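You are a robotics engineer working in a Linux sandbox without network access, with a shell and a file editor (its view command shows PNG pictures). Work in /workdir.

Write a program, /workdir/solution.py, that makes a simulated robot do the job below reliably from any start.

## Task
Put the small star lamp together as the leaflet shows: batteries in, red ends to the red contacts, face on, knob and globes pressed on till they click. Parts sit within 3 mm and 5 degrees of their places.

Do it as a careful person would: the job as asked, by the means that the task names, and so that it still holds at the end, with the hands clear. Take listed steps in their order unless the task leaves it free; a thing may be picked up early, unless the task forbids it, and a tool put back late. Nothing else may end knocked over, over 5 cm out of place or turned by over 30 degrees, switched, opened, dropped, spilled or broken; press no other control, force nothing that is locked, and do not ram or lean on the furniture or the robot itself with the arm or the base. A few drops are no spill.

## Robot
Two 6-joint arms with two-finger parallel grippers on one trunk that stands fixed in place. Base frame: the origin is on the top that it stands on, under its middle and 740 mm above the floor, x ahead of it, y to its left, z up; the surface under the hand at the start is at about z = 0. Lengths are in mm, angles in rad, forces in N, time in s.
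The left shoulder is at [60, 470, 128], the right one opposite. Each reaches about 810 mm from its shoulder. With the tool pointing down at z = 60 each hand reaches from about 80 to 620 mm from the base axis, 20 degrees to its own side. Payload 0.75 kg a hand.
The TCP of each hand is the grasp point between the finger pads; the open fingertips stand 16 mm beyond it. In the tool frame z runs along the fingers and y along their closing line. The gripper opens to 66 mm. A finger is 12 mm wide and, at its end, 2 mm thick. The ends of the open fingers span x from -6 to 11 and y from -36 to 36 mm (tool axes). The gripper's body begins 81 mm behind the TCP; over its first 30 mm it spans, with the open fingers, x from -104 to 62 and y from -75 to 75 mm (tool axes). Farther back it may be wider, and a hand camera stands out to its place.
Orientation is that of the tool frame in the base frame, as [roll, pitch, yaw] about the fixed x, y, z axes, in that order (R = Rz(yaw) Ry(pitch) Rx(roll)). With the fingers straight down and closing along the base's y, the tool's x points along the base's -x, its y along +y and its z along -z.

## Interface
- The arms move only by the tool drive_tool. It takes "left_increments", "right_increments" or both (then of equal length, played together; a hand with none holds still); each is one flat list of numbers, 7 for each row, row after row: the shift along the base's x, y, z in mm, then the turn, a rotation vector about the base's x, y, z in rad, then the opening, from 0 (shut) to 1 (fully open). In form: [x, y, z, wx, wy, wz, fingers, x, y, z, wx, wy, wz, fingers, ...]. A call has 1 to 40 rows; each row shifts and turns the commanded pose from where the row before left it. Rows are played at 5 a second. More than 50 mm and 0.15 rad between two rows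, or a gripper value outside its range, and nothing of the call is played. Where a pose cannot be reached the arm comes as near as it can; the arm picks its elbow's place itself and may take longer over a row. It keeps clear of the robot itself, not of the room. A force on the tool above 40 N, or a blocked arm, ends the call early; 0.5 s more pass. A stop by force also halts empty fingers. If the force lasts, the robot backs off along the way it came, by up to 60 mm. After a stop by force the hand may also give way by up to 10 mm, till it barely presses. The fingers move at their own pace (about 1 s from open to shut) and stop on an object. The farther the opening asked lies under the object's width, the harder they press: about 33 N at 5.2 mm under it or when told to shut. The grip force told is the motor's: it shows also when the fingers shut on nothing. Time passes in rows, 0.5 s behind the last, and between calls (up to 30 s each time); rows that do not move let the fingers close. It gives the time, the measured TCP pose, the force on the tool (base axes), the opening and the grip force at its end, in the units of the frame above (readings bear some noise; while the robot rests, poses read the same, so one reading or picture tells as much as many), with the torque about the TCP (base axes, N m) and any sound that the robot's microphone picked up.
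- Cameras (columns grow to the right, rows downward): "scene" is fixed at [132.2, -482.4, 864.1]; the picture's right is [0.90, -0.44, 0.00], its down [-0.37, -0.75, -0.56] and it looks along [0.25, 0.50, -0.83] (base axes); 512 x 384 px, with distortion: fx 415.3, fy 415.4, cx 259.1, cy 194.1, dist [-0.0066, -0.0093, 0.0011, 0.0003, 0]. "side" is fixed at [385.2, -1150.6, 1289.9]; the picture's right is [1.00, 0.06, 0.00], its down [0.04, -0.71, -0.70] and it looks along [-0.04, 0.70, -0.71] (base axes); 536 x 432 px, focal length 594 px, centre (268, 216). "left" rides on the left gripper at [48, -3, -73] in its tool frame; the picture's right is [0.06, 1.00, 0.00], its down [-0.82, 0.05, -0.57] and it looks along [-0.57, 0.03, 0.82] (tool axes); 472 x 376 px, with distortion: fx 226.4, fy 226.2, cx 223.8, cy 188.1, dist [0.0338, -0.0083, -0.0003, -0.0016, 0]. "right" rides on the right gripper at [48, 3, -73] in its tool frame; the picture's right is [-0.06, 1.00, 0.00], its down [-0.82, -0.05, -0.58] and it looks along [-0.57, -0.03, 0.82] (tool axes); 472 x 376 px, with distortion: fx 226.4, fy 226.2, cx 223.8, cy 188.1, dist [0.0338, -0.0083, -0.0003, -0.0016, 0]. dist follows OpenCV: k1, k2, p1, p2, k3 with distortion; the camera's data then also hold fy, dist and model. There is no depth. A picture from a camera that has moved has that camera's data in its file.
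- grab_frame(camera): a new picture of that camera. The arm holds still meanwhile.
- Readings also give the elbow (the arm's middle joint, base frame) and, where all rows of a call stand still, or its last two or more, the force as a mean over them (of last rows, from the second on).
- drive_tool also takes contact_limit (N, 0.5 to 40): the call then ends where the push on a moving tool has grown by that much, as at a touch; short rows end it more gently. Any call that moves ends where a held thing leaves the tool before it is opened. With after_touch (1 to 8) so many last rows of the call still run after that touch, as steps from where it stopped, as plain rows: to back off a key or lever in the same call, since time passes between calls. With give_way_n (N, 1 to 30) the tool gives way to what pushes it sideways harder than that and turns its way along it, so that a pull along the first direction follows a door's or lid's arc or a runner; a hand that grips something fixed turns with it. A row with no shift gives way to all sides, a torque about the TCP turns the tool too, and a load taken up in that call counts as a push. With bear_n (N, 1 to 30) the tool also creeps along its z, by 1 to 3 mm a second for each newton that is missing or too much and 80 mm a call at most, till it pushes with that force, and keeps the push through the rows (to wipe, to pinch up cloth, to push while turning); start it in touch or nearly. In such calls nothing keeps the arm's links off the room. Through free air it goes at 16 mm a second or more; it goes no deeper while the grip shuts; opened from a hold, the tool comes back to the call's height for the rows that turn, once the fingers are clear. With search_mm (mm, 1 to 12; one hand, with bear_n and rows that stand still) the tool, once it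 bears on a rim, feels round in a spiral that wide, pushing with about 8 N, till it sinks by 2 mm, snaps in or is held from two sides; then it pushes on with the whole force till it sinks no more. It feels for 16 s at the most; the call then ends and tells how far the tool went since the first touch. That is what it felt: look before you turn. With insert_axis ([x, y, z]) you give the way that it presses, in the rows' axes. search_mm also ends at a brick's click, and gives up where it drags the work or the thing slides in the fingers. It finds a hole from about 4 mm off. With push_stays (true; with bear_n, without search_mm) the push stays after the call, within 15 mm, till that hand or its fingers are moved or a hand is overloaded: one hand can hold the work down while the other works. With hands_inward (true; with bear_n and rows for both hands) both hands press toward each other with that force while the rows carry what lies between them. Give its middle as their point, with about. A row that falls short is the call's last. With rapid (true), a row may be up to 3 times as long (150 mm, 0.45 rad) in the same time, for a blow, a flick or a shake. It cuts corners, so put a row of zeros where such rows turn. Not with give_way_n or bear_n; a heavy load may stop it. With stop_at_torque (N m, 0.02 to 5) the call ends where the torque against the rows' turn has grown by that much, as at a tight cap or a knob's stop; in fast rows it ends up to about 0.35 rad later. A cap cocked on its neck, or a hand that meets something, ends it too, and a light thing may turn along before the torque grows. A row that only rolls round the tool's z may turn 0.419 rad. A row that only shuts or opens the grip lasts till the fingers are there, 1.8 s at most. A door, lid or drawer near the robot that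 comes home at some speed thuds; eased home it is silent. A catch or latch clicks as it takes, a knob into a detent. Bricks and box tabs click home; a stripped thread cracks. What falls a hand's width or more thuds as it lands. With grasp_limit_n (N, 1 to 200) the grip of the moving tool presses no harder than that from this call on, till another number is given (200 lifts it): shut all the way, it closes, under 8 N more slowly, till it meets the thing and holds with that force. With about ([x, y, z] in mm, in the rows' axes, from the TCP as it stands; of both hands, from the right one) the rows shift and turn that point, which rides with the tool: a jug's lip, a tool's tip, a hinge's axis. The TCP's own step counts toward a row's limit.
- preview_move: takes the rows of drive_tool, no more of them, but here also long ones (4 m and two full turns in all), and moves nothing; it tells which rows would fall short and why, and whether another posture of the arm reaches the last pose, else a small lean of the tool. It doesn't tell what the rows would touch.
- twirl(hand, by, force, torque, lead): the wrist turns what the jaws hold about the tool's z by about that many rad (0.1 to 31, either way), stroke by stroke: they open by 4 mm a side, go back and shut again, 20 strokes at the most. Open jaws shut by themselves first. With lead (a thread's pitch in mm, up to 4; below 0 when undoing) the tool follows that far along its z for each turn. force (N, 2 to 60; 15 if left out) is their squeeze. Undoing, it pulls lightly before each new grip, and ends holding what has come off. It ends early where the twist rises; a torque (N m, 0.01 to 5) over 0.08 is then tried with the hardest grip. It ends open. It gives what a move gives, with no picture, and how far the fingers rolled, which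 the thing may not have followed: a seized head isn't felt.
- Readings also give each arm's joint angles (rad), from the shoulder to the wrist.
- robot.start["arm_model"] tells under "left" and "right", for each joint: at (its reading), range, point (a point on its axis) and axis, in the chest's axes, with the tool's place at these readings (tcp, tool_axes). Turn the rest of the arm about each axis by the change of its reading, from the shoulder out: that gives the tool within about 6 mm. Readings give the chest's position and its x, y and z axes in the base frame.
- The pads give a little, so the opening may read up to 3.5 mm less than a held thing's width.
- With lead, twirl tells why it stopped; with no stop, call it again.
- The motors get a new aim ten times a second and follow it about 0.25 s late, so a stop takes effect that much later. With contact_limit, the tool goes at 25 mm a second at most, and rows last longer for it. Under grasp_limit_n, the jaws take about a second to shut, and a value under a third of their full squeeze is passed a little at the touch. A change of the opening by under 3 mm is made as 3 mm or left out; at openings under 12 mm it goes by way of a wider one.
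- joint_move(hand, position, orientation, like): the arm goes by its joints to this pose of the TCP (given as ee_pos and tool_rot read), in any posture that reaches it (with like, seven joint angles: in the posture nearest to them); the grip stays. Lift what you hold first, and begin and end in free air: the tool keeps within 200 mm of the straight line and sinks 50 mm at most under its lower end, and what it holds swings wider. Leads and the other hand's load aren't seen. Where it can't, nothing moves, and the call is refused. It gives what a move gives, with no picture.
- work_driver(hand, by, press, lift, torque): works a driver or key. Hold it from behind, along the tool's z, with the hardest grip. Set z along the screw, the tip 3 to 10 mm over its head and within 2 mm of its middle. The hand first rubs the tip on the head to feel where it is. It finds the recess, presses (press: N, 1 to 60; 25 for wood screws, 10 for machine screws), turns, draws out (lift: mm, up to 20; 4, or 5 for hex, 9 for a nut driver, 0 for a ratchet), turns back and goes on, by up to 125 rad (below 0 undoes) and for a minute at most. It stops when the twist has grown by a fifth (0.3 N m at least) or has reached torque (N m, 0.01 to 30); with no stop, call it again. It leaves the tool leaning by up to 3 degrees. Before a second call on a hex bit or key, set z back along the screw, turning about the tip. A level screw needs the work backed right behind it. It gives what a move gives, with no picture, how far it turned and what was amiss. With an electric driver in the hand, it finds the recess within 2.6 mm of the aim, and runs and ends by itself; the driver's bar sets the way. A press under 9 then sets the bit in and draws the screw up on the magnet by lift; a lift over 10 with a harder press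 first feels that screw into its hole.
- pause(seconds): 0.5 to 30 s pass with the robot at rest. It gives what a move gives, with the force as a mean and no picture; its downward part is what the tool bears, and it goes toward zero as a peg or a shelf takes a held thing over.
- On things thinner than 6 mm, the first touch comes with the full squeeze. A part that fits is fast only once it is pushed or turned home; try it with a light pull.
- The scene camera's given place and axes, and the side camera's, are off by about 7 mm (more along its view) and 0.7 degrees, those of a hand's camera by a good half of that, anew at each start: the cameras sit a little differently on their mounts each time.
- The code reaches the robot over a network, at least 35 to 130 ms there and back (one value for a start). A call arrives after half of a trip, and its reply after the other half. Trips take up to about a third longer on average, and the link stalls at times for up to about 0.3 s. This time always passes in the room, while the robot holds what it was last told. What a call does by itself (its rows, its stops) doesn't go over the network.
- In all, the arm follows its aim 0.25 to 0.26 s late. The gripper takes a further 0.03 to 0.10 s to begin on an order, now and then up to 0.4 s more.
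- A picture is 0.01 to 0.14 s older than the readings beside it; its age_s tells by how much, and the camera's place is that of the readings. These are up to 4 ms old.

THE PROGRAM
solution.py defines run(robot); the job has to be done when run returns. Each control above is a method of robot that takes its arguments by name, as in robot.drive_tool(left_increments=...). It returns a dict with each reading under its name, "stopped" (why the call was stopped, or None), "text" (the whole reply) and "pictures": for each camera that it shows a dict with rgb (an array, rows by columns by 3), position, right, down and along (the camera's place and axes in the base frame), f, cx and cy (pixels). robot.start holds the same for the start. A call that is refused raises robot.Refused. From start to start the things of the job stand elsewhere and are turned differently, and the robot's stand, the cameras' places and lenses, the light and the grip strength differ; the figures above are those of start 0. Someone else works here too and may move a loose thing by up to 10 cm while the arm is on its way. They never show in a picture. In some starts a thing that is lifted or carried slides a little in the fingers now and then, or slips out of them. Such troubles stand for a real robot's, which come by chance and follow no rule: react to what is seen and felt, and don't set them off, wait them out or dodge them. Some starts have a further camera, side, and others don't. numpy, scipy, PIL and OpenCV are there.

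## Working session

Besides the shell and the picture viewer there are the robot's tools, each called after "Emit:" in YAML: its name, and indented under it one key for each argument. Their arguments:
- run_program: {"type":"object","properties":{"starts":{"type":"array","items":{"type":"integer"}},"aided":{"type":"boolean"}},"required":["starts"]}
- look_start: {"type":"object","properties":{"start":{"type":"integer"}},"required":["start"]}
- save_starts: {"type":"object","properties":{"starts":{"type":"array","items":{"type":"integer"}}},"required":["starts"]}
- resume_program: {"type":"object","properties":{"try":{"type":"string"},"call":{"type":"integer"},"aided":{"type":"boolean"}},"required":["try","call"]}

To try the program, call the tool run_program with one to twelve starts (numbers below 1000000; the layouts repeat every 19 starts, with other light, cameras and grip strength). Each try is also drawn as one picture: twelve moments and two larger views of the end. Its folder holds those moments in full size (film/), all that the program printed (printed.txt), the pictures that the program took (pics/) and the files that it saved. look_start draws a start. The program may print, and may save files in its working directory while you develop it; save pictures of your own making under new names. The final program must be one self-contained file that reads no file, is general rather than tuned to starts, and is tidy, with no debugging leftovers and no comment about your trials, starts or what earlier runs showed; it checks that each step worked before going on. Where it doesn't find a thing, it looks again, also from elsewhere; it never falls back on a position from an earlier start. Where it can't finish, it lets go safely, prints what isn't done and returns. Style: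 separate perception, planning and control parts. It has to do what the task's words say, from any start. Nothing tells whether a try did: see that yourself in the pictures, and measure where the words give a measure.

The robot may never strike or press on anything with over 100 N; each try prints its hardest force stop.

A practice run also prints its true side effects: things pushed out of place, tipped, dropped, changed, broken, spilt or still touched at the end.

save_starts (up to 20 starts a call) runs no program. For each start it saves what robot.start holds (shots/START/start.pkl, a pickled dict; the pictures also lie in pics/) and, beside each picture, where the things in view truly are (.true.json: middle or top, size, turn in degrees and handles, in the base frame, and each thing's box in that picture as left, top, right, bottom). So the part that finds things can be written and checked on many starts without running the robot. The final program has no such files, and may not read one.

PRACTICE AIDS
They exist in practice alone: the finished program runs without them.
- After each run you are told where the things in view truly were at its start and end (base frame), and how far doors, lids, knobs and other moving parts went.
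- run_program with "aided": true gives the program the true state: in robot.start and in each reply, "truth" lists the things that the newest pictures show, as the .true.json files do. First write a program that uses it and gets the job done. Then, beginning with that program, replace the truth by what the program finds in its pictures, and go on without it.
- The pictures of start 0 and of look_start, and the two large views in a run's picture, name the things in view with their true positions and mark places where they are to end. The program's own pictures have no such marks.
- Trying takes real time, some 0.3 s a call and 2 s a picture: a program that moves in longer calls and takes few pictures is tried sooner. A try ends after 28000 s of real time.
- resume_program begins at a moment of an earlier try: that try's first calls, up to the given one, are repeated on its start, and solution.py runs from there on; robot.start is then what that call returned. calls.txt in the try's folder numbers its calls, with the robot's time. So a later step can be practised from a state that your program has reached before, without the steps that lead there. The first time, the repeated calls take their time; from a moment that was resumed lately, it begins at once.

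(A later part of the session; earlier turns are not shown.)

```bash
cd /workdir && cat src/f_scene.py src/g_plan.py
```

```text
# ======================================================================
# Perception: what is known of the scene
# ======================================================================

class Room:
    """Where other things may stand: all space, less that through which the table has been seen."""

    LOW, CELL, SIZE = np.array([-140.0, -650.0, 5.0]), 10, (90, 131, 29)

    def __init__(self):
        self.cells = np.float32(self.LOW + self.CELL * np.moveaxis(np.indices(self.SIZE), 0, -1))
        self.seen, self.clear = np.zeros((2, *self.SIZE), np.float32)
        self.glaring = np.zeros(self.SIZE[:2], np.float32)
        self.field = None

    @staticmethod
    def below(picture, points):
        """Which points the camera looks down on steeply enough to have the table behind them."""
        return picture.pose.p[2] - points[..., 2] > 20 + 0.7 * apart(points, picture.pose.p)

    def carve(self, picture):
        steep = self.below(picture, self.cells)
        pixels = picture.project(self.cells[steep])
        shown = picture.open_at(pixels)
        self.seen[steep] += shown
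        self.clear[steep] += shown & (sample(cv2.erode(picture.paint[..., WOOD], np.ones((3, 3))), pixels) > 200)
        ground = picture.project(self.cells[:, :, 0])
        self.glaring += steep[:, :, 0] * picture.open_at(ground) * sample(picture.glare, ground)

    def build(self, centre, known):
        """Makes the distance field; known marks the columns that hold a thing with a model of its own.

        What hasn't been seen is taken to be low near the work and tall behind it, and to stand
        upright or lean back on a foot that hides the table.
        """
        x, z = self.cells[..., 0], self.cells[..., 2]
        tallest = np.select([x < -40, x > centre[0] + 200, apart(self.cells, centre) < 330], [0, 270, 120], 160)
        solid = (z < tallest) & (self.clear < np.maximum(1, 0.15 * self.seen)) & ~known[..., None]
        foot = self.clear[..., 0] <= 0.8 * self.seen[..., 0]
        solid[..., 8::-1] = np.logical_or.accumulate(solid[..., 8::-1], -1) & foot[..., None]
        for k in range(9, self.SIZE[2]):
            solid[..., k] &= solid[..., k - 1] | np.roll(solid[..., k - 1], k % 2, axis=0)
        outside, inside = ndimage.distance_transform_edt(~solid), ndimage.distance_transform_edt(solid)
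        self.field = np.float32(self.CELL * np.where(solid, 1 - inside, outside))

    def _read(self, grid, points):
        index = np.moveaxis((points - self.LOW)[..., :grid.ndim] / self.CELL, -1, 0)
        return ndimage.map_coordinates(grid, index, order=1, mode="nearest")

    def distance(self, points):
        return self._read(self.field, points) + np.maximum(points[..., 2] - self.cells[0, 0, -1, 2], 0)

    def glare(self, points):
        return self._read(ndimage.uniform_filter(self.glaring / (self.seen[..., 0] + 0.1), 5), points)


@dataclass(eq=False)
class Seat:
    kind: str
    pose: Pose          # of the part when it is home, in the case's frame
    filled: bool = False


def lamp_seats(pictures, case):
    return ([Seat("battery", Pose(holder, spin(2, bearing(red_contact(pictures, case, holder))))) for holder in HOLDERS]
            + [Seat("face", level_pose(0, 0, 0, CASE_TOP)), Seat("knob", Pose(SPINDLE + KNOB_SEAT * Z, np.eye(3)))]
            + [Seat("globe", Pose(post + GLOBE_SEAT * Z, np.eye(3))) for post in POSTS])


def rod_distance(points, rods):
    """Distance to round-topped upright rods, given as rows of their top's centre and their radius."""
    x, y, z = np.moveaxis(np.float32(points), -1, 0)
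    nearest = np.full(x.shape, 1e3, np.float32)
    for a, b, top, radius in np.float32(rods):
        np.minimum(nearest, np.sqrt((x - a) ** 2 + (y - b) ** 2 + np.maximum(z - top, 0) ** 2) - radius, nearest)
    return nearest


def slab_distance(beyond, above):
    """Distance to an upright body, from that beyond its outline and that above its top."""
    return np.hypot(np.maximum(beyond, 0), np.maximum(above, 0)) + np.minimum(np.maximum(beyond, above), 0)


class Scene:
    """The case with its seats, the loose parts, the robot's own body and the room round them."""

    TRUNK = np.array([[0, 0, 45, 56], [0, 0, 110, 42], [0, 0, 2000, 24]])

    def __init__(self, shoulders):
        self.case, self.seats, self.parts, self.room = level_pose(300, 0, 0), [], [], Room()
        self.body = np.vstack([self.TRUNK, *[[[x, y, 140, 92], [x, y, -20, 112]] for x, y, _ in shoulders]])
        self.rebuild()

    @property
    def closed(self):
        return any(seat.filled for seat in self.seats if seat.kind == "face")

    def open_seats(self, kind):
        return [seat for seat in self.seats if seat.kind == kind and not seat.filled]

    def loose(self, kind):
        return [part for part in self.parts if part.kind == kind]

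    def seated(self):
        return [Part(seat.kind, self.case @ seat.pose) for seat in self.seats if seat.filled]

    def shape(self):
        """The edges of the lamp as far as it is built."""
        globes = [seat.pose.p for seat in self.seats if seat.filled and seat.kind == "globe"]
        shape = lamp_shape if self.closed else case_shape
        return hidden_by(shape, balls(globes, BALL_RADIUS)) if globes else shape

    def find_loose(self, pictures, centre, radius):
        """The parts, of the kinds still wanted, that the pictures show on the table or on the lamp."""
        def on_lamp(part):
            return star_distance(self.case.inv()(part.pose.p), CASE_STAR) < 0

        found = []
        for kind in {seat.kind for seat in self.seats if not seat.filled}:
            found += [part for part in find_parts(kind, pictures, centre, radius) if not on_lamp(part)]
            if kind != "face" and apart(centre, self.case.p) < radius + 100:
                for floor in [CASE_TOP + FACE_TOP] if self.closed else [4, 16] * (kind == "battery"):
                    found += filter(on_lamp, find_parts(kind, pictures, self.case.p, 115, floor))
        return found

    def note(self, found, replaced):
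        """Puts new finds in place of older ones, leaving out those that a surer find rules out."""
        self.parts = [part for part in self.parts if part not in replaced]
        for part in sorted(found, key=lambda part: -part.score):
            rivals = [other for other in self.parts + self.seated() if overlap(part, other)]
            if all(other.score < part.score for other in rivals):
                self.parts = [other for other in self.parts if other not in rivals] + [part]
        for kind in KINDS:
            spare = sorted(self.loose(kind), key=lambda part: -part.score)[len(self.open_seats(kind)):]
            self.parts = [part for part in self.parts if part not in spare or part.score > SURE_SCORE]

    def rebuild(self):
        ground = self.room.cells[:, :, 0]
        known = (rod_distance(ground, self.body) < 25) | (self.part_distance(ground * [1, 1, 0]) < 14)
        known |= apart(ground, self.case.p) < 115
        self.room.build(self.case.p, known)

    def part_distance(self, points, without=None):
        """Distance to the lamp and to the loose parts."""
        parts = [part for part in self.parts if part is not without] + self.seated()
        rods = np.vstack([balls(self.case(POSTS + 54 * Z), 5.5), balls(self.case(SPINDLE + 43 * Z), 4)] + [
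            np.c_[part.pose(KINDS[part.kind].balls[:, :3]), KINDS[part.kind].balls[:, 3]] for part in parts])
        flat = points.reshape(-1, 3)
        near = ((rods[:, :2] > flat[:, :2].min(0) - 90) & (rods[:, :2] < flat[:, :2].max(0) + 90)).all(1)
        nearest = rod_distance(points, rods[near])
        plates = [(self.case, CASE_STAR, CASE_TOP)] + [(p.pose, FACE_STAR, FACE_TOP) for p in parts if p.kind == "face"]
        for pose, star, top in plates:
            close = (apart(points, pose.p) < star[0] + 70) & (points[..., 2] < pose.p[2] + top + 70)
            local = pose.inv()(points[close])
            beyond = star_distance(local, star)
            if star is CASE_STAR:
                beyond = np.abs(beyond + CASE_WALL / 2) - CASE_WALL / 2
            nearest[close] = np.minimum(nearest[close], slab_distance(beyond, local[:, 2] - top))
        return nearest

    def fixed_distance(self, points):
        """Distance to the robot's body and to the things that are none of the job's."""
        return np.minimum(rod_distance(points, self.body), self.room.distance(points))


# ======================================================================
# Planning: grips, places, routes and views
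# ======================================================================

FINGERTIP = np.array([3.5, 0, 16.4])        # midway between the fingertips, in the tool frame
FAR, NEAR, LIFT, ARRIVAL = 95, 42, 45, 55   # how far off a hand looks, lifts a part and arrives with it
TOO_TIGHT = 25                              # a pose that costs more than this isn't used
EXTRA_MOVE = 6                              # the cost of having to set a part down and take it again
YAWS = np.arange(24) * 15 * DEG


def grip_pose(point, axes, depth):
    """The tool's pose with this point between the pads, depth behind the fingertips."""
    return Pose(point - axes @ (FINGERTIP - depth * Z), axes)


def tool_for(kind, held, goal, axes):
    """The tool's pose, turned no more than needed from these axes, that brings a held part to its goal."""
    if kind == "face":
        return goal @ held.inv()
    axes = righting(axes @ held.R @ KINDS[kind].axis, goal.R @ KINDS[kind].axis) @ axes
    return Pose(goal.p - axes @ held.p, axes)


def stacked(poses):
    return np.array([pose.p for pose in poses]), np.array([pose.R for pose in poses])


def hand_points(opening):
    """Points on a hand, in the tool frame, and the room that each wants round it."""
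    fingers = [[x, side * (opening / 2 + thick), FINGERTIP[2] - back] for back in (0, 7, 15, 26, 40, 60)
               for x in np.linspace(-1.5 - 0.36 * back, 9 + 0.2 * back, 2 + (back > 20))
               for thick in (1, 2.5 + 0.4 * back)[back == 0:] for side in (-1, 1)]
    outline = ((-104, 40), (-70, 55), (-35, 75), (0, 75), (35, 75), (62, 45))
    body = [[x, y * half, z] for x, half in outline for y in (-1, -0.5, 0, 0.5, 1) for z in (-81, -130)
            if z == -81 or abs(y) == 1]
    camera = [[x, y, -68] for x in (36, 62) for y in (-20, 20)]
    points = np.array(fingers + body + camera)
    return points, 2 + 0.13 * np.minimum(FINGERTIP[2] - points[:, 2], 100)


def load_points(kind, held):
    """The same for a held part."""
    own = star_edges(FACE_STAR, 0, 4)[0] if kind == "face" else np.vstack(
        [KINDS[kind].balls[:, :3] + 0.9 * KINDS[kind].balls[:, 3:] * way for way in (X, -X, Y, -Y, Z, -Z)])
    return held(own), np.full(len(own), 2.0)


def squeeze(distances, margins):
    """0 with twice the wanted room, 10 with 0.6 of it, and rising on from there."""
    return 10 * np.square(np.maximum(2 - (distances / margins).min(-1), 0) / 1.4)


def lean(axes):
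    """How far a tool is from pointing straight down."""
    return np.arccos(np.clip(-axes[..., 2, 2], -1, 1))


@dataclass(eq=False)
class Grip:
    tool: Pose
    held: Pose          # the part in the tool frame
    opening: float      # of the fingers on their way in and out
    width: float        # that they should read when shut on it
    seats: bool         # whether the part can be put into its seat like this
    cost: float
    arm: object = None


@dataclass(eq=False)
class Move:
    part: Part
    grip: Grip
    goal: Pose          # of the part
    seat: Seat          # None where the part is only set down
    cost: float


def ways_to_grip(part):
    def grip(axes, depth, opening, width, seats, point=part.pose.p, own_axes=part.pose.R):
        tool = grip_pose(point, axes, depth - sink * np.sin(lean(axes)))
        return Grip(tool, tool.inv() @ Pose(pose.p, own_axes), opening, width, seats, 1.5 * (lean(axes) / 0.6) ** 2)

    def leaning(yaws, pitches, rolls=(0,)):
        return [tool_axes(yaw, pitch * DEG, roll * DEG) for yaw in yaws for pitch in pitches for roll in rolls]

    pose, sink = part.pose, 0 if part.kind == "globe" else 4      # a leaning fingertip's corner goes deeper
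    if part.kind == "battery":
        level = spin(2, pose.yaw) @ spin(1, -np.arcsin(pose.R[2, 0]))
        rolled = [level @ spin(0, roll * DEG) for roll in (-36, -24, -12, 0, 12, 24, 36)]
        return ([grip(own @ axes, 1, 66, 48.8, True, own_axes=own)
                 for own in rolled for axes in leaning((-np.pi / 2, np.pi / 2), (0,))]
                + [grip(own @ axes, 2, 30, 13, False, own_axes=own)
                   for own in rolled[1:-1] for axes in leaning((0, np.pi), (-30, -15, 0, 15, 30))])
    if part.kind == "face":
        return [grip(pose.R @ axes, 4.5, 40, 22.4, True, pose(15 * Z)) for axes in leaning(YAWS, (-10, 0, 10))]
    if part.lying:
        yaws = bearing(pose.R[:, 2]) + np.array([-14, 0, 14, 166, 180, 194]) * DEG
        return [grip(axes, 6, 42, 25.8, False) for axes in leaning(yaws, (-35, -28, -14, 0, 14, 28, 42, 49), (-10, 0, 10))
                if abs(axes[:, 1] @ pose.R[:, 2]) < 0.3]
    depth, opening, width = (3, 36, 16.8) if part.kind == "knob" else (6, 44, 25.8)
    return [grip(axes, depth, opening, width, lean(axes) < 0.15) for axes in leaning(YAWS, (-30, -18, -8, 0, 8, 18, 30))]


class Planner:
    """Chooses among poses by their cost: strain on the joints, nearness to things, earlier failures."""

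    def __init__(self, scene, arms):
        self.scene, self.arms = scene, arms
        self.shunned = []       # tool poses that didn't work, with what that adds to their cost

    def crowding(self, arm, q, p, axes, opening, part=None, held=None, spare=0.0):
        """The cost of a hand's nearness to things, but for the part that it goes for or holds."""
        points, margins = hand_points(opening)
        if held:
            points, margins = joined((points, margins), load_points(part.kind, held))
        points, margins = p[:, None] + points @ np.swapaxes(axes, -1, -2), margins + spare
        elbow, wrist = arm.kin.links(q)[:2]
        forearm = wrist[:, None] + (elbow - wrist)[:, None] * np.array([0, 0.3])[:, None]
        return (squeeze(points[..., 2], margins) + squeeze(self.scene.part_distance(points, part), margins)
                + squeeze(self.scene.fixed_distance(points), margins + 1)
                + squeeze(self.scene.fixed_distance(forearm) - 30, 12))

    def pose_cost(self, arm, p, axes, opening, backs=(0,), lifts=(), part=None):
        """The cost of tool poses, with those drawn back and lifted from them."""
        places = [p - back * axes[..., 2] for back in backs] + [p + lift * Z for lift in lifts]
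        joints = [arm.calibration.readings(place, axes) for place in places]
        cost = np.max([arm.kin.strain(q) for q in joints], 0) + 0.1 * np.abs(joints[0][:, 5])
        for pose, penalty in self.shunned:
            cost += penalty * ((np.linalg.norm(p - pose.p, axis=1) < 15) & (np.sum(axes * pose.R, (1, 2)) > 2.87))
        crowding = np.zeros(len(p))
        for place, q in zip(places, joints):
            fit = cost + crowding < TOO_TIGHT
            if fit.any():
                crowding[fit] = np.maximum(crowding[fit], self.crowding(arm, q[fit], place[fit], axes[fit], opening, part))
        return np.where(cost + crowding < TOO_TIGHT, cost + crowding, np.inf)

    def grips(self, part, original=None):
        """The ways that either arm can take a part, best first; original is where it is noted as lying."""
        ways, found = ways_to_grip(part), []
        for arm, opening in itertools.product(self.arms, {way.opening for way in ways}):
            some = [way for way in ways if way.opening == opening]
            costs = self.pose_cost(arm, *stacked([way.tool for way in some]), opening, (0, 22, 55, FAR), (LIFT,),
                                   original or part)
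            found += [replace(way, arm=arm, cost=way.cost + cost) for way, cost in zip(some, costs) if cost < np.inf]
        return sorted(found, key=lambda grip: grip.cost)

    def _place_cost(self, part, grip, goals, backs, lifts):
        p, axes = stacked(goals)
        back = grip.held.inv()
        p, axes = p + axes @ back.p, axes @ back.R
        return self.pose_cost(grip.arm, p, axes, grip.opening, backs, lifts, part) + 1.5 * (lean(axes) / 0.6) ** 2

    def seat_move(self, part, grips):
        """The best move that takes a part straight to an open seat, or None."""
        yaws = YAWS if part.kind in ("knob", "globe") else [0.0]
        options = [(seat, self.scene.case @ seat.pose @ level_pose(0, 0, yaw))
                   for seat in self.scene.open_seats(part.kind) for yaw in yaws]
        best, tried = None, []
        for grip in (grip for grip in grips if grip.seats):
            key = grip.arm, tuple(np.round(grip.held.R[:, 2] if len(yaws) > 1 else grip.held.R.ravel(), 1))
            if key not in tried and (best is None or grip.cost < best.cost):
                tried.append(key)
                lift = max(ARRIVAL, KINDS[part.kind].entry + 30)
                costs = grip.cost + self._place_cost(part, grip, [goal for _, goal in options], (0,), (lift,))
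                if costs.min() < (best.cost if best else np.inf):
                    seat, goal = options[costs.argmin()]
                    best = Move(part, grip, goal, seat, costs.min())
        return best

    def _reach(self, arm, points):
        """The strain of coming straight down on these points."""
        axes = tool_axes(bearing(points - arm.kin.shoulder))
        return np.maximum(*[arm.kin.strain(arm.calibration.readings(points + z * Z, axes)) for z in (15, 70)])

    def spots(self, part, arm, count=10):
        """Bare, roomy, shaded spots where this arm can leave a part for an arm that reaches its seat."""
        scene = self.scene
        points = ground_grid(WORKSPACE[0] + 110, WORKSPACE[1] - 100, 30, 8).reshape(-1, 3)
        room = np.minimum(scene.fixed_distance(points), scene.part_distance(points * [1, 1, 0], part))
        room = np.minimum(room, apart(points, scene.case.p) - 100) - {"battery": 15, "face": 105}.get(part.kind, 0)
        seats = scene.case([seat.pose.p for seat in scene.open_seats(part.kind)])
        onward = np.min([self._reach(other, points) + self._reach(other, seats).min() for other in self.arms], 0)
        cost = (np.minimum(onward, 20) + np.minimum(self._reach(arm, points), 3) + 2 * scene.room.glare(points)
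                + 4 * ramp(room, 85, 30) ** 2 + (apart(points, part.pose.p) + apart(points, scene.case.p)) / 250)
        cost[(room < 30) | (apart(points, arm.kin.shoulder) > 660)] = np.inf
        chosen = []
        while len(chosen) < count and cost.min() < np.inf:
            chosen.append((points[cost.argmin()] * [1, 1, 0], cost.min()))
            cost += 1.5 * (apart(points, chosen[-1][0]) < 50) + np.where(apart(points, chosen[-1][0]) < 1, np.inf, 0)
        return chosen

    @staticmethod
    def _stand_cost(grip):
        """What it costs the hand, low over a bare table, to stand a globe up with this grip."""
        tool = level_pose(0, 0, 0, CAP_END) @ grip.held.inv()
        points, margins = hand_points(grip.opening)
        return squeeze(tool(points)[:, 2], margins) + 1.5 * (lean(tool.R) / 0.6) ** 2

    def set_down_moves(self, part, grips, upright=True):
        """For each of these grips, the best moves to a few spots on the table."""
        spots, moves = {arm: self.spots(part, arm) for arm in {grip.arm for grip in grips}}, []
        for grip in (grip for grip in grips if spots[grip.arm]):
            goals = [[level_pose(*spot[:2], yaw, KINDS[part.kind].rest) if upright else
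                      lying_globe(spot + BALL_RADIUS * Z, yaw) for yaw in YAWS] for spot, _ in spots[grip.arm]]
            costs = self._place_cost(part, grip, sum(goals, []), (0, NEAR), (LIFT,)).reshape(len(goals), -1)
            costs += grip.cost + np.array([cost for _, cost in spots[grip.arm]])[:, None]
            for _ in range(3):
                i, k = np.unravel_index(costs.argmin(), costs.shape)
                if costs[i, k] < np.inf:
                    moves.append(Move(part, grip, goals[i][k], None, costs[i, k]))
                costs[i] += 1
                costs[:, np.abs(wrap(YAWS - YAWS[k])) < 1] += 1.5
        return sorted(moves, key=lambda move: move.cost)

    def _onward_cost(self, part, original):
        """The cost of what is left to do with a part that has been set down like this."""
        grips = self.grips(part, original)
        if part.lying:
            return EXTRA_MOVE + 8 + min([grip.cost + self._stand_cost(grip) for grip in grips] + [2 * TOO_TIGHT])
        move = self.seat_move(original, grips)
        return move.cost if move else 2 * TOO_TIGHT + apart(part.pose.p, self.scene.case.p) / 20

    def next_move(self, part):
        """The best next move for a part: to its seat, or to where it can be taken better. None if none."""
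        grips = self.grips(part)
        best = self.seat_move(part, grips)
        if best and best.cost < EXTRA_MOVE + 3:
            return best
        rounds = [(grips[:3], not part.lying)]
        if part.lying:
            standing = sorted(grips, key=lambda grip: grip.cost + self._stand_cost(grip))
            rounds.insert(0, ([grip for grip in standing[:4] if self._stand_cost(grip) < TOO_TIGHT], True))
        for some, upright in rounds:
            for move in self.set_down_moves(part, some, upright)[:5]:
                if best is None or move.cost + EXTRA_MOVE < best.cost:
                    move.cost += EXTRA_MOVE + self._onward_cost(Part(part.kind, move.goal), part)
                    best = move if best is None or move.cost < best.cost else best
            if best and best.cost < 30:
                break
        return best

    def easiest(self, parts):
        """These parts in the order in which to try them."""
        def effort(part):
            costs = [grip.cost + (self._stand_cost(grip) if part.lying else 0) for grip in self.grips(part)]
            return min(costs + [TOO_TIGHT]) + 60 * ramp(part.score, 0.3, LEAST_SCORE)
        return sorted(parts, key=effort) if len(parts) > 1 else parts

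    def route(self, arm, target, part=None, held=None):
        """Joint positions that lead the hand, with what it holds, clear of things to the target."""
        def raised(pose, heights):
            joints = [arm.joints_for(pose.shifted(height * Z)) for height in heights]
            return [[]] + [[q] for q in joints if arm.kin.strain(q) < np.inf]

        def crowding(q):
            return self.crowding(arm, q, *arm.calibration.tools(q), arm.width, part, held, spare=9)

        start, end, here = arm.q, arm.joints_for(target), arm.pose
        hub = arm.kin.inverse(arm.kin.shoulder * [1, 1, 0] + 340 * heading((start[0] + end[0]) / 2) + 240 * Z, DOWN)
        hub[5] = (start[5] + end[5]) / 2
        routes = [[start, *up, *via, *over, end] for up in raised(here, (45, 100))
                  for via in ([], [hub]) for over in raised(target, (45, 100))]
        paths = [np.vstack([arm.joint_path(a, b, 25) for a, b in zip(route, route[1:])]) for route in routes]
        given, best = crowding(np.array([start, end])).max(), (np.inf, None)
        for length, k in sorted((0.05 * len(path) + 0.3 * len(routes[k]), k) for k, path in enumerate(paths)):
            if length < best[0]:
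                best = min(best, (length + max(crowding(paths[k]).max() - given, 0), k))
        return routes[best[1]][1:] if best[0] < 2 * TOO_TIGHT else None

    def _free_poses(self, arm, poses):
        costs = self.pose_cost(arm, *stacked(poses), FULL_OPENING)
        return [pose for pose, cost in zip(poses, costs) if cost < 8]

    @staticmethod
    def _tour(arm, poses):
        """The poses in an order with short ways between them."""
        left, tour, q = list(poses), [], arm.q
        while left:
            tour.append(left.pop(np.argmin([np.abs((arm.joints_for(pose) - q) * [3, 3, 2, 1, 1, 1]).max() for pose in left])))
            q = arm.joints_for(tour[-1])
        return tour

    def views_of(self, arm, point, count, distances=(200, 270)):
        """Poses that look at one point from postures as unlike as can be."""
        seat = arm.calibration.seat()
        poses = self._free_poses(arm, [
            Pose(point - axes @ (seat.p + distance * unit([-0.25, 0, 0.97])), axes) for distance in distances
            for axes in (tool_axes(yaw, pitch * DEG, roll * DEG)
                         for yaw in YAWS[::2] for pitch in (-35, -15, 5, 25) for roll in (-25, 0, 25))])
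        if not poses:
            return []
        joints = arm.calibration.readings(*stacked(poses)) * [2, 2, 1, 2, 2, 0.6]
        chosen = [np.argmin([lean(pose.R) + 0.1 * abs(q[5]) for pose, q in zip(poses, joints)])]
        while len(chosen) < min(count, len(poses)):
            chosen.append(np.linalg.norm(joints[:, None] - joints[chosen], axis=2).min(1).argmax())
        return self._tour(arm, [poses[k] for k in chosen])

    def survey_views(self, centre, radius, pictures, variant=0):
        """For each arm, poses that add to these pictures until the table round a point, and the air
        over it, have been seen several times."""
        def worth(picture):
            return np.r_[np.minimum(view_worth(picture, ground), 0.3), 0.2 * picture.sees(air) * Room.below(picture, air)]

        ground = ground_grid(*WORKSPACE, 30).reshape(-1, 3)
        ground = ground[(apart(ground, centre) < radius) & (rod_distance(ground, self.scene.body) > 0)]
        air = ground[::2 if variant == 0 else len(ground)] + 170 * Z
        stations = np.vstack([ground_grid(WORKSPACE[0] + 130 + 23 * variant % 70, WORKSPACE[1] - 100, 70, z).reshape(-1, 3)
                              for z in (215, 370)])
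        options = [(arm, pose) for arm in self.arms for pose in self._free_poses(arm, [arm.parked] + [
            Pose(station, tool_axes(yaw + variant, pitch * DEG)) for station in stations
            if apart(station, centre) < radius + 150 and apart(station, arm.kin.shoulder) < 620
            for yaw in YAWS[::3] for pitch in (-15, 15)])]
        gains = np.float32([worth(arm.last_picture.moved(pose @ arm.calibration.seat())) for arm, pose in options])
        wanted = np.r_[np.full(len(ground), 0.8), np.full(len(air), 0.6)] - sum(map(worth, pictures))
        chosen = []
        while options and len(chosen) < 18:
            totals = np.minimum(gains, wanted.clip(0)) @ wanted.clip(0)
            if totals.max() < min(1.5, 0.02 * len(ground)):
                break
            chosen.append(options[totals.argmax()])
            wanted -= gains[totals.argmax()]
            gains[[np.linalg.norm(pose.p - chosen[-1][1].p) < 50 for _, pose in options]] *= 0.3
        return {arm: self._tour(arm, [pose for owner, pose in chosen if owner is arm]) for arm in self.arms}
```

```bash
cd /workdir && cat src/i_arm.py src/j_job.py
```

```text
# ======================================================================
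# Control: one arm
# ======================================================================

class Setback(Exception):
    """A step didn't work out; the message says which."""


class Arm:
    """Moves one hand to true poses, making up for the joints' sag and friction."""

    SAG = np.array([0, 0.65, 0.55, 0.38, 0.62, 0]) * DEG            # per unit of lever
    DRAG = np.array([0.19, 0.25, 0.40, 0.14, 0.10, 0.33]) * DEG     # a sliding joint's lag
    DRAG_BY_LOAD = np.array([0, 0.26, 0, 0, 0, 0]) * DEG
    STIFFNESS = np.array([43, 265, 227, 10.4, 37, 10.4]) * 1000     # N mm per rad

    def __init__(self, robot, side):
        self.robot, self.side, self.reply = robot, side, robot.start
        self.kin = Kinematics(robot.start["arm_model"][side], np.array(robot.start["chest position"]))
        data = robot.start["pictures"][side]
        u, _, v = np.linalg.svd(np.column_stack([data["right"], data["down"], data["along"]]))
        self.calibration = Calibration(self.kin, self.reading.inv() @ Pose(np.array(data["position"]), u @ v))
        self.palette, self.last_picture, self.mask_margin = Palette(), None, 26
        self.parked = Pose(self.kin.shoulder * [1, 0.92, 0] + [270, 0, 245], DOWN)
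        self.snapped = False        # whether a click has been heard since this was cleared
        self.grip = min(1.0, self.width / FULL_OPENING)
        self.way = np.sign(self.kin.levers(self.q).round(1))        # how each joint moved last
        self.aim = self.kin.forward(self.q + self._lead(self.q, 0 * self.way))
        lean = np.cross(self.aim.R[:, 2], -Z)
        if np.linalg.norm(lean) < 3 * DEG:
            self.aim = self.aim.nudged(np.r_[0, 0, 0, lean])

    @property
    def reading(self):
        return Pose(np.array(self.reply[self.side + "_ee_pos"], float),
                    Rotation.from_euler("xyz", self.reply[self.side + "_tool_rot"]).as_matrix())

    @property
    def q(self):
        """The joint readings, blended from the pose reading and the joints' own."""
        reading = self.reading
        by_pose = self.kin.inverse(reading.p, reading.R)
        own = np.delete(self.reply[self.side + "_joint angles"], 2)
        own = np.where(np.abs(own - by_pose) < np.abs(own + by_pose), own, -own)
        scaled = self.kin.jacobian(by_pose) / np.repeat([0.13, 0.1 * DEG], 3)[:, None]
        trust = np.eye(6) / (0.04 * DEG) ** 2
        return by_pose + np.linalg.solve(scaled.T @ scaled + trust, trust @ wrap(own - by_pose))

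    @property
    def pose(self):
        return self.calibration.tool(self.q)

    @property
    def width(self):
        return self.reply[self.side + "_gripper_width"]

    @property
    def force(self):
        return np.array(self.reply.get(self.side + "_mean force", self.reply[self.side + "_force"]))

    def joints_for(self, pose):
        return self.calibration.readings(pose.p, pose.R)

    def look(self):
        data = self.robot.grab_frame(camera=self.side)["pictures"][self.side]
        picture = Picture(data, self.pose @ self.calibration.seat(), self.q)
        picture.block_fingers(self.pose, self.width, self.mask_margin)
        self.palette.learn(picture)
        self.palette.paint(picture)
        self.last_picture = picture
        return picture

    def placed(self, picture):
        """One of this hand's pictures, with the camera where the calibration now has it."""
        return picture.moved(self.calibration.tool(picture.joints) @ self.calibration.seat())

    def _lead(self, q, way):
        """How far a joint's aim has to be from where it is to come to rest."""
        levers = self.kin.levers(q)
        return way * (self.DRAG + self.DRAG_BY_LOAD * np.abs(levers)) - self.SAG * levers

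    def _play(self, aims, hold):
        """Sends the aim through these poses, then holds it for some rows."""
        rows = []
        for aim in aims:
            step = self.aim.step_to(aim)
            parts = int(max(np.linalg.norm(step[:3]) / 48, np.linalg.norm(step[3:]) / 0.145)) + 1
            rows += [[*step / parts, self.grip]] * parts
            self.aim = aim
        rows += [[0, 0, 0, 0, 0, 0, self.grip]] * hold
        for first in range(0, len(rows), 40):
            self.reply = self.robot.drive_tool(**{self.side + "_increments": np.ravel(rows[first:first + 40]).tolist()})
            self.snapped |= any(sound in str(self.reply.get("heard")) for sound in ("snap", "click"))
            if self.reply["stopped"] or "out of reach" in self.reply["text"]:
                self.aim = self.kin.forward(self.q + self._lead(self.q, 0 * self.way))
                raise Setback(f"the {self.side} arm was stopped: {self.reply['stopped'] or 'out of reach'}")

    def can_reach(self, poses):
        """Whether the robot itself finds that the hand can go through these poses."""
        joints = [self.q] + [self.joints_for(pose) for pose in poses]
        aims = [self.aim] + [self.kin.forward(a + share * (b - a)) for a, b in zip(joints, joints[1:])
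                             for share in (0.25, 0.5, 0.75, 1)]
        rows = [[*a.step_to(b), self.grip] for a, b in zip(aims, aims[1:])]
        reply = self.robot.preview_move(**{self.side + "_increments": np.ravel(rows).tolist()})
        return "every row is in reach" in reply["text"]

    def follow(self, path, hold=2, afresh=False):
        """Takes the joints along a path of readings; unless afresh, the present lag is carried on."""
        last = self.q
        bias = 0 if afresh else wrap(self.kin.inverse(self.aim.p, self.aim.R) - last) - self._lead(last, self.way)
        aims = []
        for q in path:
            self.way = np.where(np.abs(q - last) > 0.04 * DEG, np.sign(q - last), self.way)
            last = np.where(np.abs(q - last) > 0.04 * DEG, q, last)
            aims.append(self.kin.forward(last + self._lead(last, self.way) + bias))
        self._play(aims, hold)

    def joint_path(self, start, end, stride=36.0):
        a, b = self.kin.forward(start), self.kin.forward(end)
        turned = max(np.abs(end - start).max(), np.linalg.norm(a.step_to(b)[3:]))
        count = int(max(np.linalg.norm(b.p - a.p) / stride, turned / (stride * 0.0033))) + 1
        return start + np.linspace(0, 1, count + 1)[1:, None] * (end - start)

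    def straight_path(self, start, end, stride=20.0):
        step = start.step_to(end)
        count = int(max(np.linalg.norm(step[:3]) / stride, np.linalg.norm(step[3:]) / (stride * 0.005))) + 1
        return np.array([self.joints_for(start.nudged(step * k / count)) for k in range(1, count + 1)])

    def swing(self, q, hold=2):
        self.follow(self.joint_path(self.q, q), hold, afresh=True)

    def slide(self, pose, stride=20.0, hold=2):
        self.follow(self.straight_path(self.pose, pose, stride), hold)

    def settle(self, pose, across=0.6, along=1.5, tries=5):
        """Corrects the position until it is this near across and along the vertical."""
        for _ in range(tries):
            miss = self.pose.step_to(pose)
            if np.hypot(*miss[:2]) < across and abs(miss[2]) < along and np.linalg.norm(miss[3:]) < 0.7 * DEG:
                return
            self.follow([self.joints_for(pose)], 3)

    def set_fingers(self, opening):
        grip = float(np.clip(opening / FULL_OPENING, 0, 1))
        if grip != self.grip:
            self.grip = grip
            self._play([], 3)

    def press(self, home, trial):
        """Presses straight down, harder and harder, until a click or until it is clear that none will come.

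        home is the height that the tool should reach; trial is the force, in N, that should get it nearly there.
        """
        aim = self.kin.inverse(self.aim.p, self.aim.R)
        give = self.kin.jacobian(self.q)[:3].T @ -Z / self.STIFFNESS
        for force in (7, 15, 20, 25, 30, 35, 40, 45):
            self._play([self.kin.forward(aim + force * give)], 3)
            if self.snapped or self.force[2] > 31 or (force >= trial and self.pose.p[2] > home + 4.5):
                break
        above = self.pose.p[2] - home
        self._play([self.kin.forward(aim + 3 * give)], 2)
        return above


# ======================================================================
# Control: the job
# ======================================================================

@dataclass
class Load:
    """A part in a hand."""
    part: Part          # as it lay before
    grip: Grip
    held: Pose          # in the tool frame
    seen: Pose          # the same as one picture tells it, with that picture's bias


class Job:
    ORDER = ("battery", "face", "knob", "globe")
    WORK_RADIUS = 450       # round the case; what lies farther off belongs to other work

    def __init__(self, robot):
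        self.arms = [Arm(robot, side) for side in ("right", "left")]
        self.scene = Scene([arm.kin.shoulder for arm in self.arms])
        self.planner = Planner(self.scene, self.arms)
        self.load = None
        self.clues = []         # places near which something has gone missing
        self.lamp_lost = False
        self.surveys = 0

    # ---- getting about

    def go(self, arm, pose):
        load = (self.load.part, self.load.held) if self.load and self.load.grip.arm is arm else ()
        route = self.planner.route(arm, pose, *load)
        if route is None:
            raise Setback(f"the {arm.side} hand has no clear way")
        for q in route:
            arm.swing(q, 3 if q is route[-1] else 0)

    def park(self, arm):
        if np.linalg.norm(arm.pose.p - arm.parked.p) > 40:
            self.go(arm, arm.parked)

    def travel(self, arm, pose):
        for other in self.arms:
            if other is not arm:
                self.park(other)
        self.go(arm, pose)

    def look_from(self, arm, pose):
        self.travel(arm, pose)
        return arm.look()

    # ---- getting to know the scene

    def seek_case(self):
        """Looks about until one hand sees the case; returns that arm."""
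        for x, y, yaw in ((300, 60, 0), (270, -10, 45), (300, 130, -30), (190, 100, 30), (380, 200, 60), (300, 300, 0)):
            for arm in self.arms:
                side = np.sign(arm.kin.shoulder[1])
                picture = self.look_from(arm, Pose(np.array([x, side * y, 232]), tool_axes(-side * yaw * DEG, 5 * DEG)))
                fit = find_star("case", [picture], picture.pose.p, 300, rough=True)
                if fit:
                    arm.calibration.add_case(picture, fit)
                    self.scene.case = solve_calibrations([arm.calibration], fit.pose)
                    return arm
        raise Setback("the case wasn't found")

    def calibrate(self):
        """Learns from views of the case where each hand and camera truly is; returns those views."""
        scene, done, pictures = self.scene, [], {}
        for arm in self.arms:
            arm.calibration.sightings.clear()
        first = self.seek_case()
        scene.rebuild()
        for arm in sorted(self.arms, key=lambda arm: arm is not first):
            calibration = arm.calibration
            done.append(calibration)
            pictures[arm] = []
            for pose in self.planner.views_of(arm, scene.case.p + 25 * Z, 9):
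                picture = self.look_from(arm, pose)
                pictures[arm].append(picture)
                fit = sight_case(picture, scene.case, len(calibration.sightings) < 2)
                if fit.share > 0.55:
                    calibration.add_case(picture, fit)
                    scene.case = solve_calibrations(done, scene.case)
            if len(calibration.sightings) < 7:
                raise Setback("the case wasn't seen well enough")
            calibration.add_fingers(pictures[arm])
            scene.case = solve_calibrations(done, scene.case)
            if calibration.misfit(scene.case) > 2.5:
                raise Setback("the views of the case don't agree")
            arm.mask_margin = 4
        pictures = [arm.placed(picture) for arm in pictures for picture in pictures[arm]]
        scene.seats = lamp_seats(pictures, scene.case)
        return pictures

    def survey(self, centre, radius, pictures=()):
        """Looks over the table round a point, and notes the lamp and the loose parts as they lie now."""
        scene, pictures = self.scene, list(pictures)
        for picture in pictures:
            scene.room.carve(picture)
        scene.rebuild()
        views = self.planner.survey_views(centre, radius, pictures, self.surveys)
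        for arm in sorted(views, key=lambda arm: -np.linalg.norm(arm.pose.p - arm.parked.p)):
            for pose in views[arm]:
                pictures.append(self.look_from(arm, pose))
                scene.room.carve(pictures[-1])
        self.surveys += 1
        if self.lamp_lost:
            fit = find_star("lamp" if scene.closed else "case", pictures, centre, radius)
            if fit:
                scene.case, self.lamp_lost = level_pose(*fit.pose.p[:2], fit.pose.yaw), False
        scene.note(scene.find_loose(pictures, centre, radius),
                   [part for part in scene.parts if apart(part.pose.p, centre) < radius - 15])
        scene.rebuild()

    def follow_lamp(self, pictures, least=0.42):
        """Corrects the lamp's place by close pictures, as it slides a little with each push."""
        scene = self.scene
        fit = max((align(pictures, scene.shape(), scene.case, [3, 3, 0.3, 0.002, 0.002, 0.02], reaches)
                   for reaches in ((4,), (12, 6))), key=lambda fit: fit.share)
        if fit.count > 40 and fit.share < least:
            self.lamp_lost = True
            raise Setback("the lamp isn't where it was")
        if fit.count > 40:
            scene.case = level_pose(*fit.pose.p[:2], fit.pose.yaw)

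    def follow_load(self, picture):
        """Notes how the held part has slid in the fingers, if it has."""
        load = self.load
        seen, share = in_hand(picture, load.grip.arm.pose, load.part.kind, load.seen, loose=True)
        step = load.seen.step_to(seen)
        turned = np.linalg.norm(step[3:]) > (0.7 if load.part.kind == "face" else 4) * DEG
        if share > 0.35 and (turned or np.linalg.norm(step[:3]) > 0.8):
            step[3:] *= turned
            load.held, load.seen = load.held.nudged(step), load.seen.nudged(step)

    # ---- taking and leaving parts

    def confirm(self, part, picture):
        """Checks that a part lies as noted; if it doesn't, notes what is there instead."""
        seen, others = track(part, picture)
        axis = X if part.kind == "face" else KINDS[part.kind].axis
        if seen and apart(seen.pose.p, part.pose.p) < 7 and (seen.pose.R @ axis) @ (part.pose.R @ axis) > 0.96:
            return seen
        self.scene.note([seen] if seen else [other for other in others if other.score > SURE_SCORE], [part])
        if not seen:
            self.clues.append(part.pose.p)
        raise Setback(f"a {part.kind} doesn't lie as it did")

    def pick(self, part, grip):
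        arm, tool = grip.arm, grip.tool
        arm.grip = grip.opening / FULL_OPENING
        seen = self.confirm(part, self.look_from(arm, tool.backed(FAR)))
        for back in (NEAR, 16, 0):
            tool, part.pose = seen.pose @ part.pose.inv() @ tool, seen.pose
            arm.slide(tool.backed(back))
            if back:
                picture = arm.look()
                seen = measure(part, [picture], (2, 2, 0.15), (8, 4))
                if seen.score < LEAST_SCORE:
                    seen = self.confirm(part, picture)
        arm.settle(tool, along=0.7)
        arm.set_fingers(0)
        if abs(arm.width - grip.width) > 3:
            self.planner.shunned.append((tool, 4))
            arm.set_fingers(grip.opening)
            raise Setback(f"the fingers missed a {part.kind}")
        picture = arm.look()
        held = arm.pose.inv() @ tool @ grip.held
        held = held.shifted(-held.p[1] * Y)
        fitted, share = in_hand(picture, arm.pose, part.kind, held, loose=False)
        held = fitted if share > 0.5 else held
        self.load = Load(part, grip, held, in_hand(picture, arm.pose, part.kind, held, loose=True)[0])
        self.scene.parts.remove(part)
        arm.slide(arm.pose.shifted(LIFT * Z), hold=0)

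    def aim_for(self, goal):
        """The tool's pose that brings the held part to a goal."""
        load = self.load
        return tool_for(load.part.kind, load.held, goal, goal.R @ load.grip.held.R.T)

    def let_go(self, opening, back=NEAR):
        arm = self.load.grip.arm
        self.load = None
        arm.set_fingers(opening)
        arm.slide(arm.pose.backed(back))

    def set_down(self, goal):
        part, grip = self.load.part, self.load.grip
        self.follow_load(self.look_from(grip.arm, self.aim_for(goal).shifted(LIFT * Z)))
        tool = self.aim_for(goal)
        grip.arm.slide(tool.shifted(12 * Z))
        grip.arm.slide(tool.shifted(1.5 * Z), stride=5)
        grip.arm.settle(tool.shifted(1.0 * Z), across=3, along=0.7)
        left = grip.arm.pose @ self.load.held
        self.scene.parts.append(Part(part.kind, goal.shifted((left.p - goal.p) * [1, 1, 0])))
        self.let_go(grip.opening)

    # ---- putting parts into their seats

    def line_up(self, own, heights, offset):
        """Brings the held part over its seat, own in the case's frame; returns the tool's pose at home."""
        arm, kind = self.load.grip.arm, self.load.part.kind
        for height in heights:
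            arm.slide(self.aim_for(self.scene.case @ own).shifted(height * Z))
            picture = arm.look()
            self.follow_load(picture)
            self.follow_lamp([without_load(picture, kind, arm.pose @ self.load.held)])
            if lean(self.aim_for(self.scene.case @ own).R @ self.load.grip.held.R @ (self.scene.case @ own).R.T @ DOWN) > 0.25:
                raise Setback(f"a {kind} has turned in the fingers")
        tool = self.aim_for(self.scene.case @ own).shifted(offset)
        hover = tool.shifted((KINDS[kind].entry + 4.5) * Z)
        arm.slide(hover)
        arm.settle(hover)
        return tool

    def press_on_top(self, arm, seat, axes):
        """Presses a part home with the fingertips; tells whether it clicked."""
        opening, top = {"battery": (24, BATTERY_RADIUS), "knob": (8, KNOB_HALF), "globe": (10, 13)}[seat.kind]
        tool = grip_pose(self.scene.case(seat.pose.p + top * Z), axes, 0)
        arm.set_fingers(opening)
        arm.slide(tool.shifted(13 * Z))
        arm.settle(tool.shifted(13 * Z))
        arm.slide(tool.shifted((7 if seat.kind == "battery" else 3) * Z), stride=4)
        arm.press(tool.p[2], 30)
        arm.slide(arm.pose.shifted(NEAR * Z))
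        return arm.snapped

    def seat_battery(self, seat, tool):
        """Lays the battery on its holder's clips, lets go, and presses it in from above."""
        arm, rest = self.load.grip.arm, KINDS["battery"].entry
        arm.slide(tool.shifted((rest - 1) * Z), stride=3)
        arm.settle(tool.shifted((rest - 1) * Z), across=1.2, along=1.5, tries=2)
        self.let_go(60, 30)
        expected = Part("battery", (self.scene.case @ seat.pose).shifted(rest * Z))
        seen = measure(expected, [arm.look()], (2, 2, 1.2), (8, 4))
        if seen.score < LEAST_SCORE or apart(seen.pose.p, expected.pose.p) > 5 or not (
                arm.snapped or self.press_on_top(arm, seat, tool.R)):
            self.clues.append(expected.pose.p)
            raise Setback("a battery didn't go into its holder")
        return True

    def seat_face(self, seat, tool):
        arm = self.load.grip.arm
        for height in (21, 10, -2):
            arm.slide(tool.shifted(height * Z), stride=4)
            if arm.pose.p[2] > tool.p[2] + height + 5:
                break
        if arm.pose.p[2] < tool.p[2] + 12 and arm.pose.p[2] > tool.p[2] + 1.5:
            arm.press(tool.p[2], 15)
        if arm.pose.p[2] > tool.p[2] + 2:
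            return False
        self.let_go(self.load.grip.opening)
        return True

    def seat_on_post(self, seat, tool):
        """Presses a knob or a globe on with the grip that it is held in."""
        arm = self.load.grip.arm
        arm.slide(tool.shifted(3 * Z), stride=2.5)
        if arm.press(tool.p[2], 15) > 4.5 and not arm.snapped:
            return False
        self.let_go(self.load.grip.opening)
        if not arm.snapped and not self.press_on_top(arm, seat, tool.R):
            print(f"a {seat.kind} is down on its post, but no click was heard")
        return True

    def insert(self, seat, goal):
        arm, own = self.load.grip.arm, self.scene.case.inv() @ goal
        finish = {"battery": self.seat_battery, "face": self.seat_face}.get(seat.kind, self.seat_on_post)
        heights = [max(ARRIVAL, KINDS[seat.kind].entry + 30), KINDS[seat.kind].entry + 16]
        self.travel(arm, self.aim_for(goal).shifted(heights[0] * Z))
        for attempt, offset in enumerate((0 * X, 0 * X, X, -X, Y, -Y)):
            tool = self.line_up(own, heights[attempt > 0:], 2 * offset)
            arm.snapped = False
            if finish(seat, tool):
                seat.filled = True
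                return
        self.planner.shunned.append((tool, 4))
        raise Setback(f"a {seat.kind} wouldn't go on")

    def inspect(self, arm, pose):
        """Looks at the lamp, and takes a seat to be open again if its part isn't there."""
        self.travel(arm, pose.shifted(110 * Z))
        self.follow_lamp([arm.look()])

    # ---- the whole

    def choose(self, kind):
        """The next move for a part of this kind, after looking for whatever is missing."""
        scene = self.scene
        if self.lamp_lost:
            self.survey(scene.case.p, 230)
        while self.clues:
            clue = self.clues.pop()
            if sum(part.score > SURE_SCORE for part in scene.loose(kind)) < len(scene.open_seats(kind)):
                self.survey(clue, 190)
        if not scene.loose(kind) or self.lamp_lost:
            self.survey(scene.case.p, self.WORK_RADIUS + 30 * min(self.surveys, 5))
        if self.lamp_lost:
            raise Setback("the lamp wasn't found")
        for part in self.planner.easiest(scene.loose(kind)):
            for _ in range(4):
                move = self.planner.next_move(part)
                if move is None:
                    break
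                if self.is_playable(move):
                    return move
        raise Setback(f"no {kind} was found that can be taken")

    def is_playable(self, move):
        """Asks the robot about a move's poses; one that it can't take is shunned from now on."""
        arm = move.grip.arm
        for other in self.arms:
            if other is not arm:
                self.park(other)
        for tool in (move.grip.tool, move.goal @ move.grip.held.inv()):
            if not arm.can_reach([tool.backed(NEAR), tool]):
                self.planner.shunned.append((tool, TOO_TIGHT))
                return False
        return True

    def make(self, move):
        if move.seat and move.part.kind == "face":
            self.inspect(move.grip.arm, move.goal @ move.grip.held.inv())
            move.goal = self.scene.case @ move.seat.pose
        self.pick(move.part, move.grip)
        if move.seat:
            self.insert(move.seat, move.goal)
        else:
            self.set_down(move.goal)

    def recover(self):
        """After a setback: puts back what a hand still holds, and draws the hands away from things."""
        load = self.load
        if load and abs(load.grip.arm.width - load.grip.width) < 4:
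            try:
                load.grip.arm.slide(load.grip.arm.pose.shifted(30 * Z))
                self.set_down(load.part.pose)
            except Setback as setback:
                print(setback)
        if self.load:
            self.clues.append(load.grip.arm.pose.p)
            load.grip.arm.grip, self.load = load.grip.opening / FULL_OPENING, None
        for arm in self.arms:
            try:
                if arm.pose.p[2] < 90:
                    arm.slide(arm.pose.backed(30))
            except Setback as setback:
                print(setback)

    def persist(self, step, is_done, tries):
        """Repeats a step, recovering from setbacks, until its end is reached or the tries are used up."""
        for _ in range(tries):
            if not is_done():
                try:
                    step()
                except Setback as setback:
                    print(setback)
                    self.recover()
        return is_done()

    def get_to_know(self):
        pictures = self.calibrate()
        self.survey(self.scene.case.p, self.WORK_RADIUS, pictures)

    def run(self):
        scene = self.scene
        if self.persist(self.get_to_know, lambda: self.surveys > 0, 4):
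            for kind in self.ORDER:
                if not self.persist(lambda: self.make(self.choose(kind)), lambda: not scene.open_seats(kind),
                                    8 + 5 * len(scene.open_seats(kind))) and kind in ("battery", "face"):
                    break
        for arm in self.arms:
            self.persist(lambda: (arm.set_fingers(FULL_OPENING), self.park(arm)),
                         lambda: arm.grip == 1 and np.linalg.norm(arm.pose.p - arm.parked.p) <= 40, 3)
        missing = [seat.kind for seat in scene.seats if not seat.filled] if scene.seats else self.ORDER
        print("not done: " + ", ".join(missing) if missing else "the lamp is together")


def run(robot):
    Job(robot).run()
```

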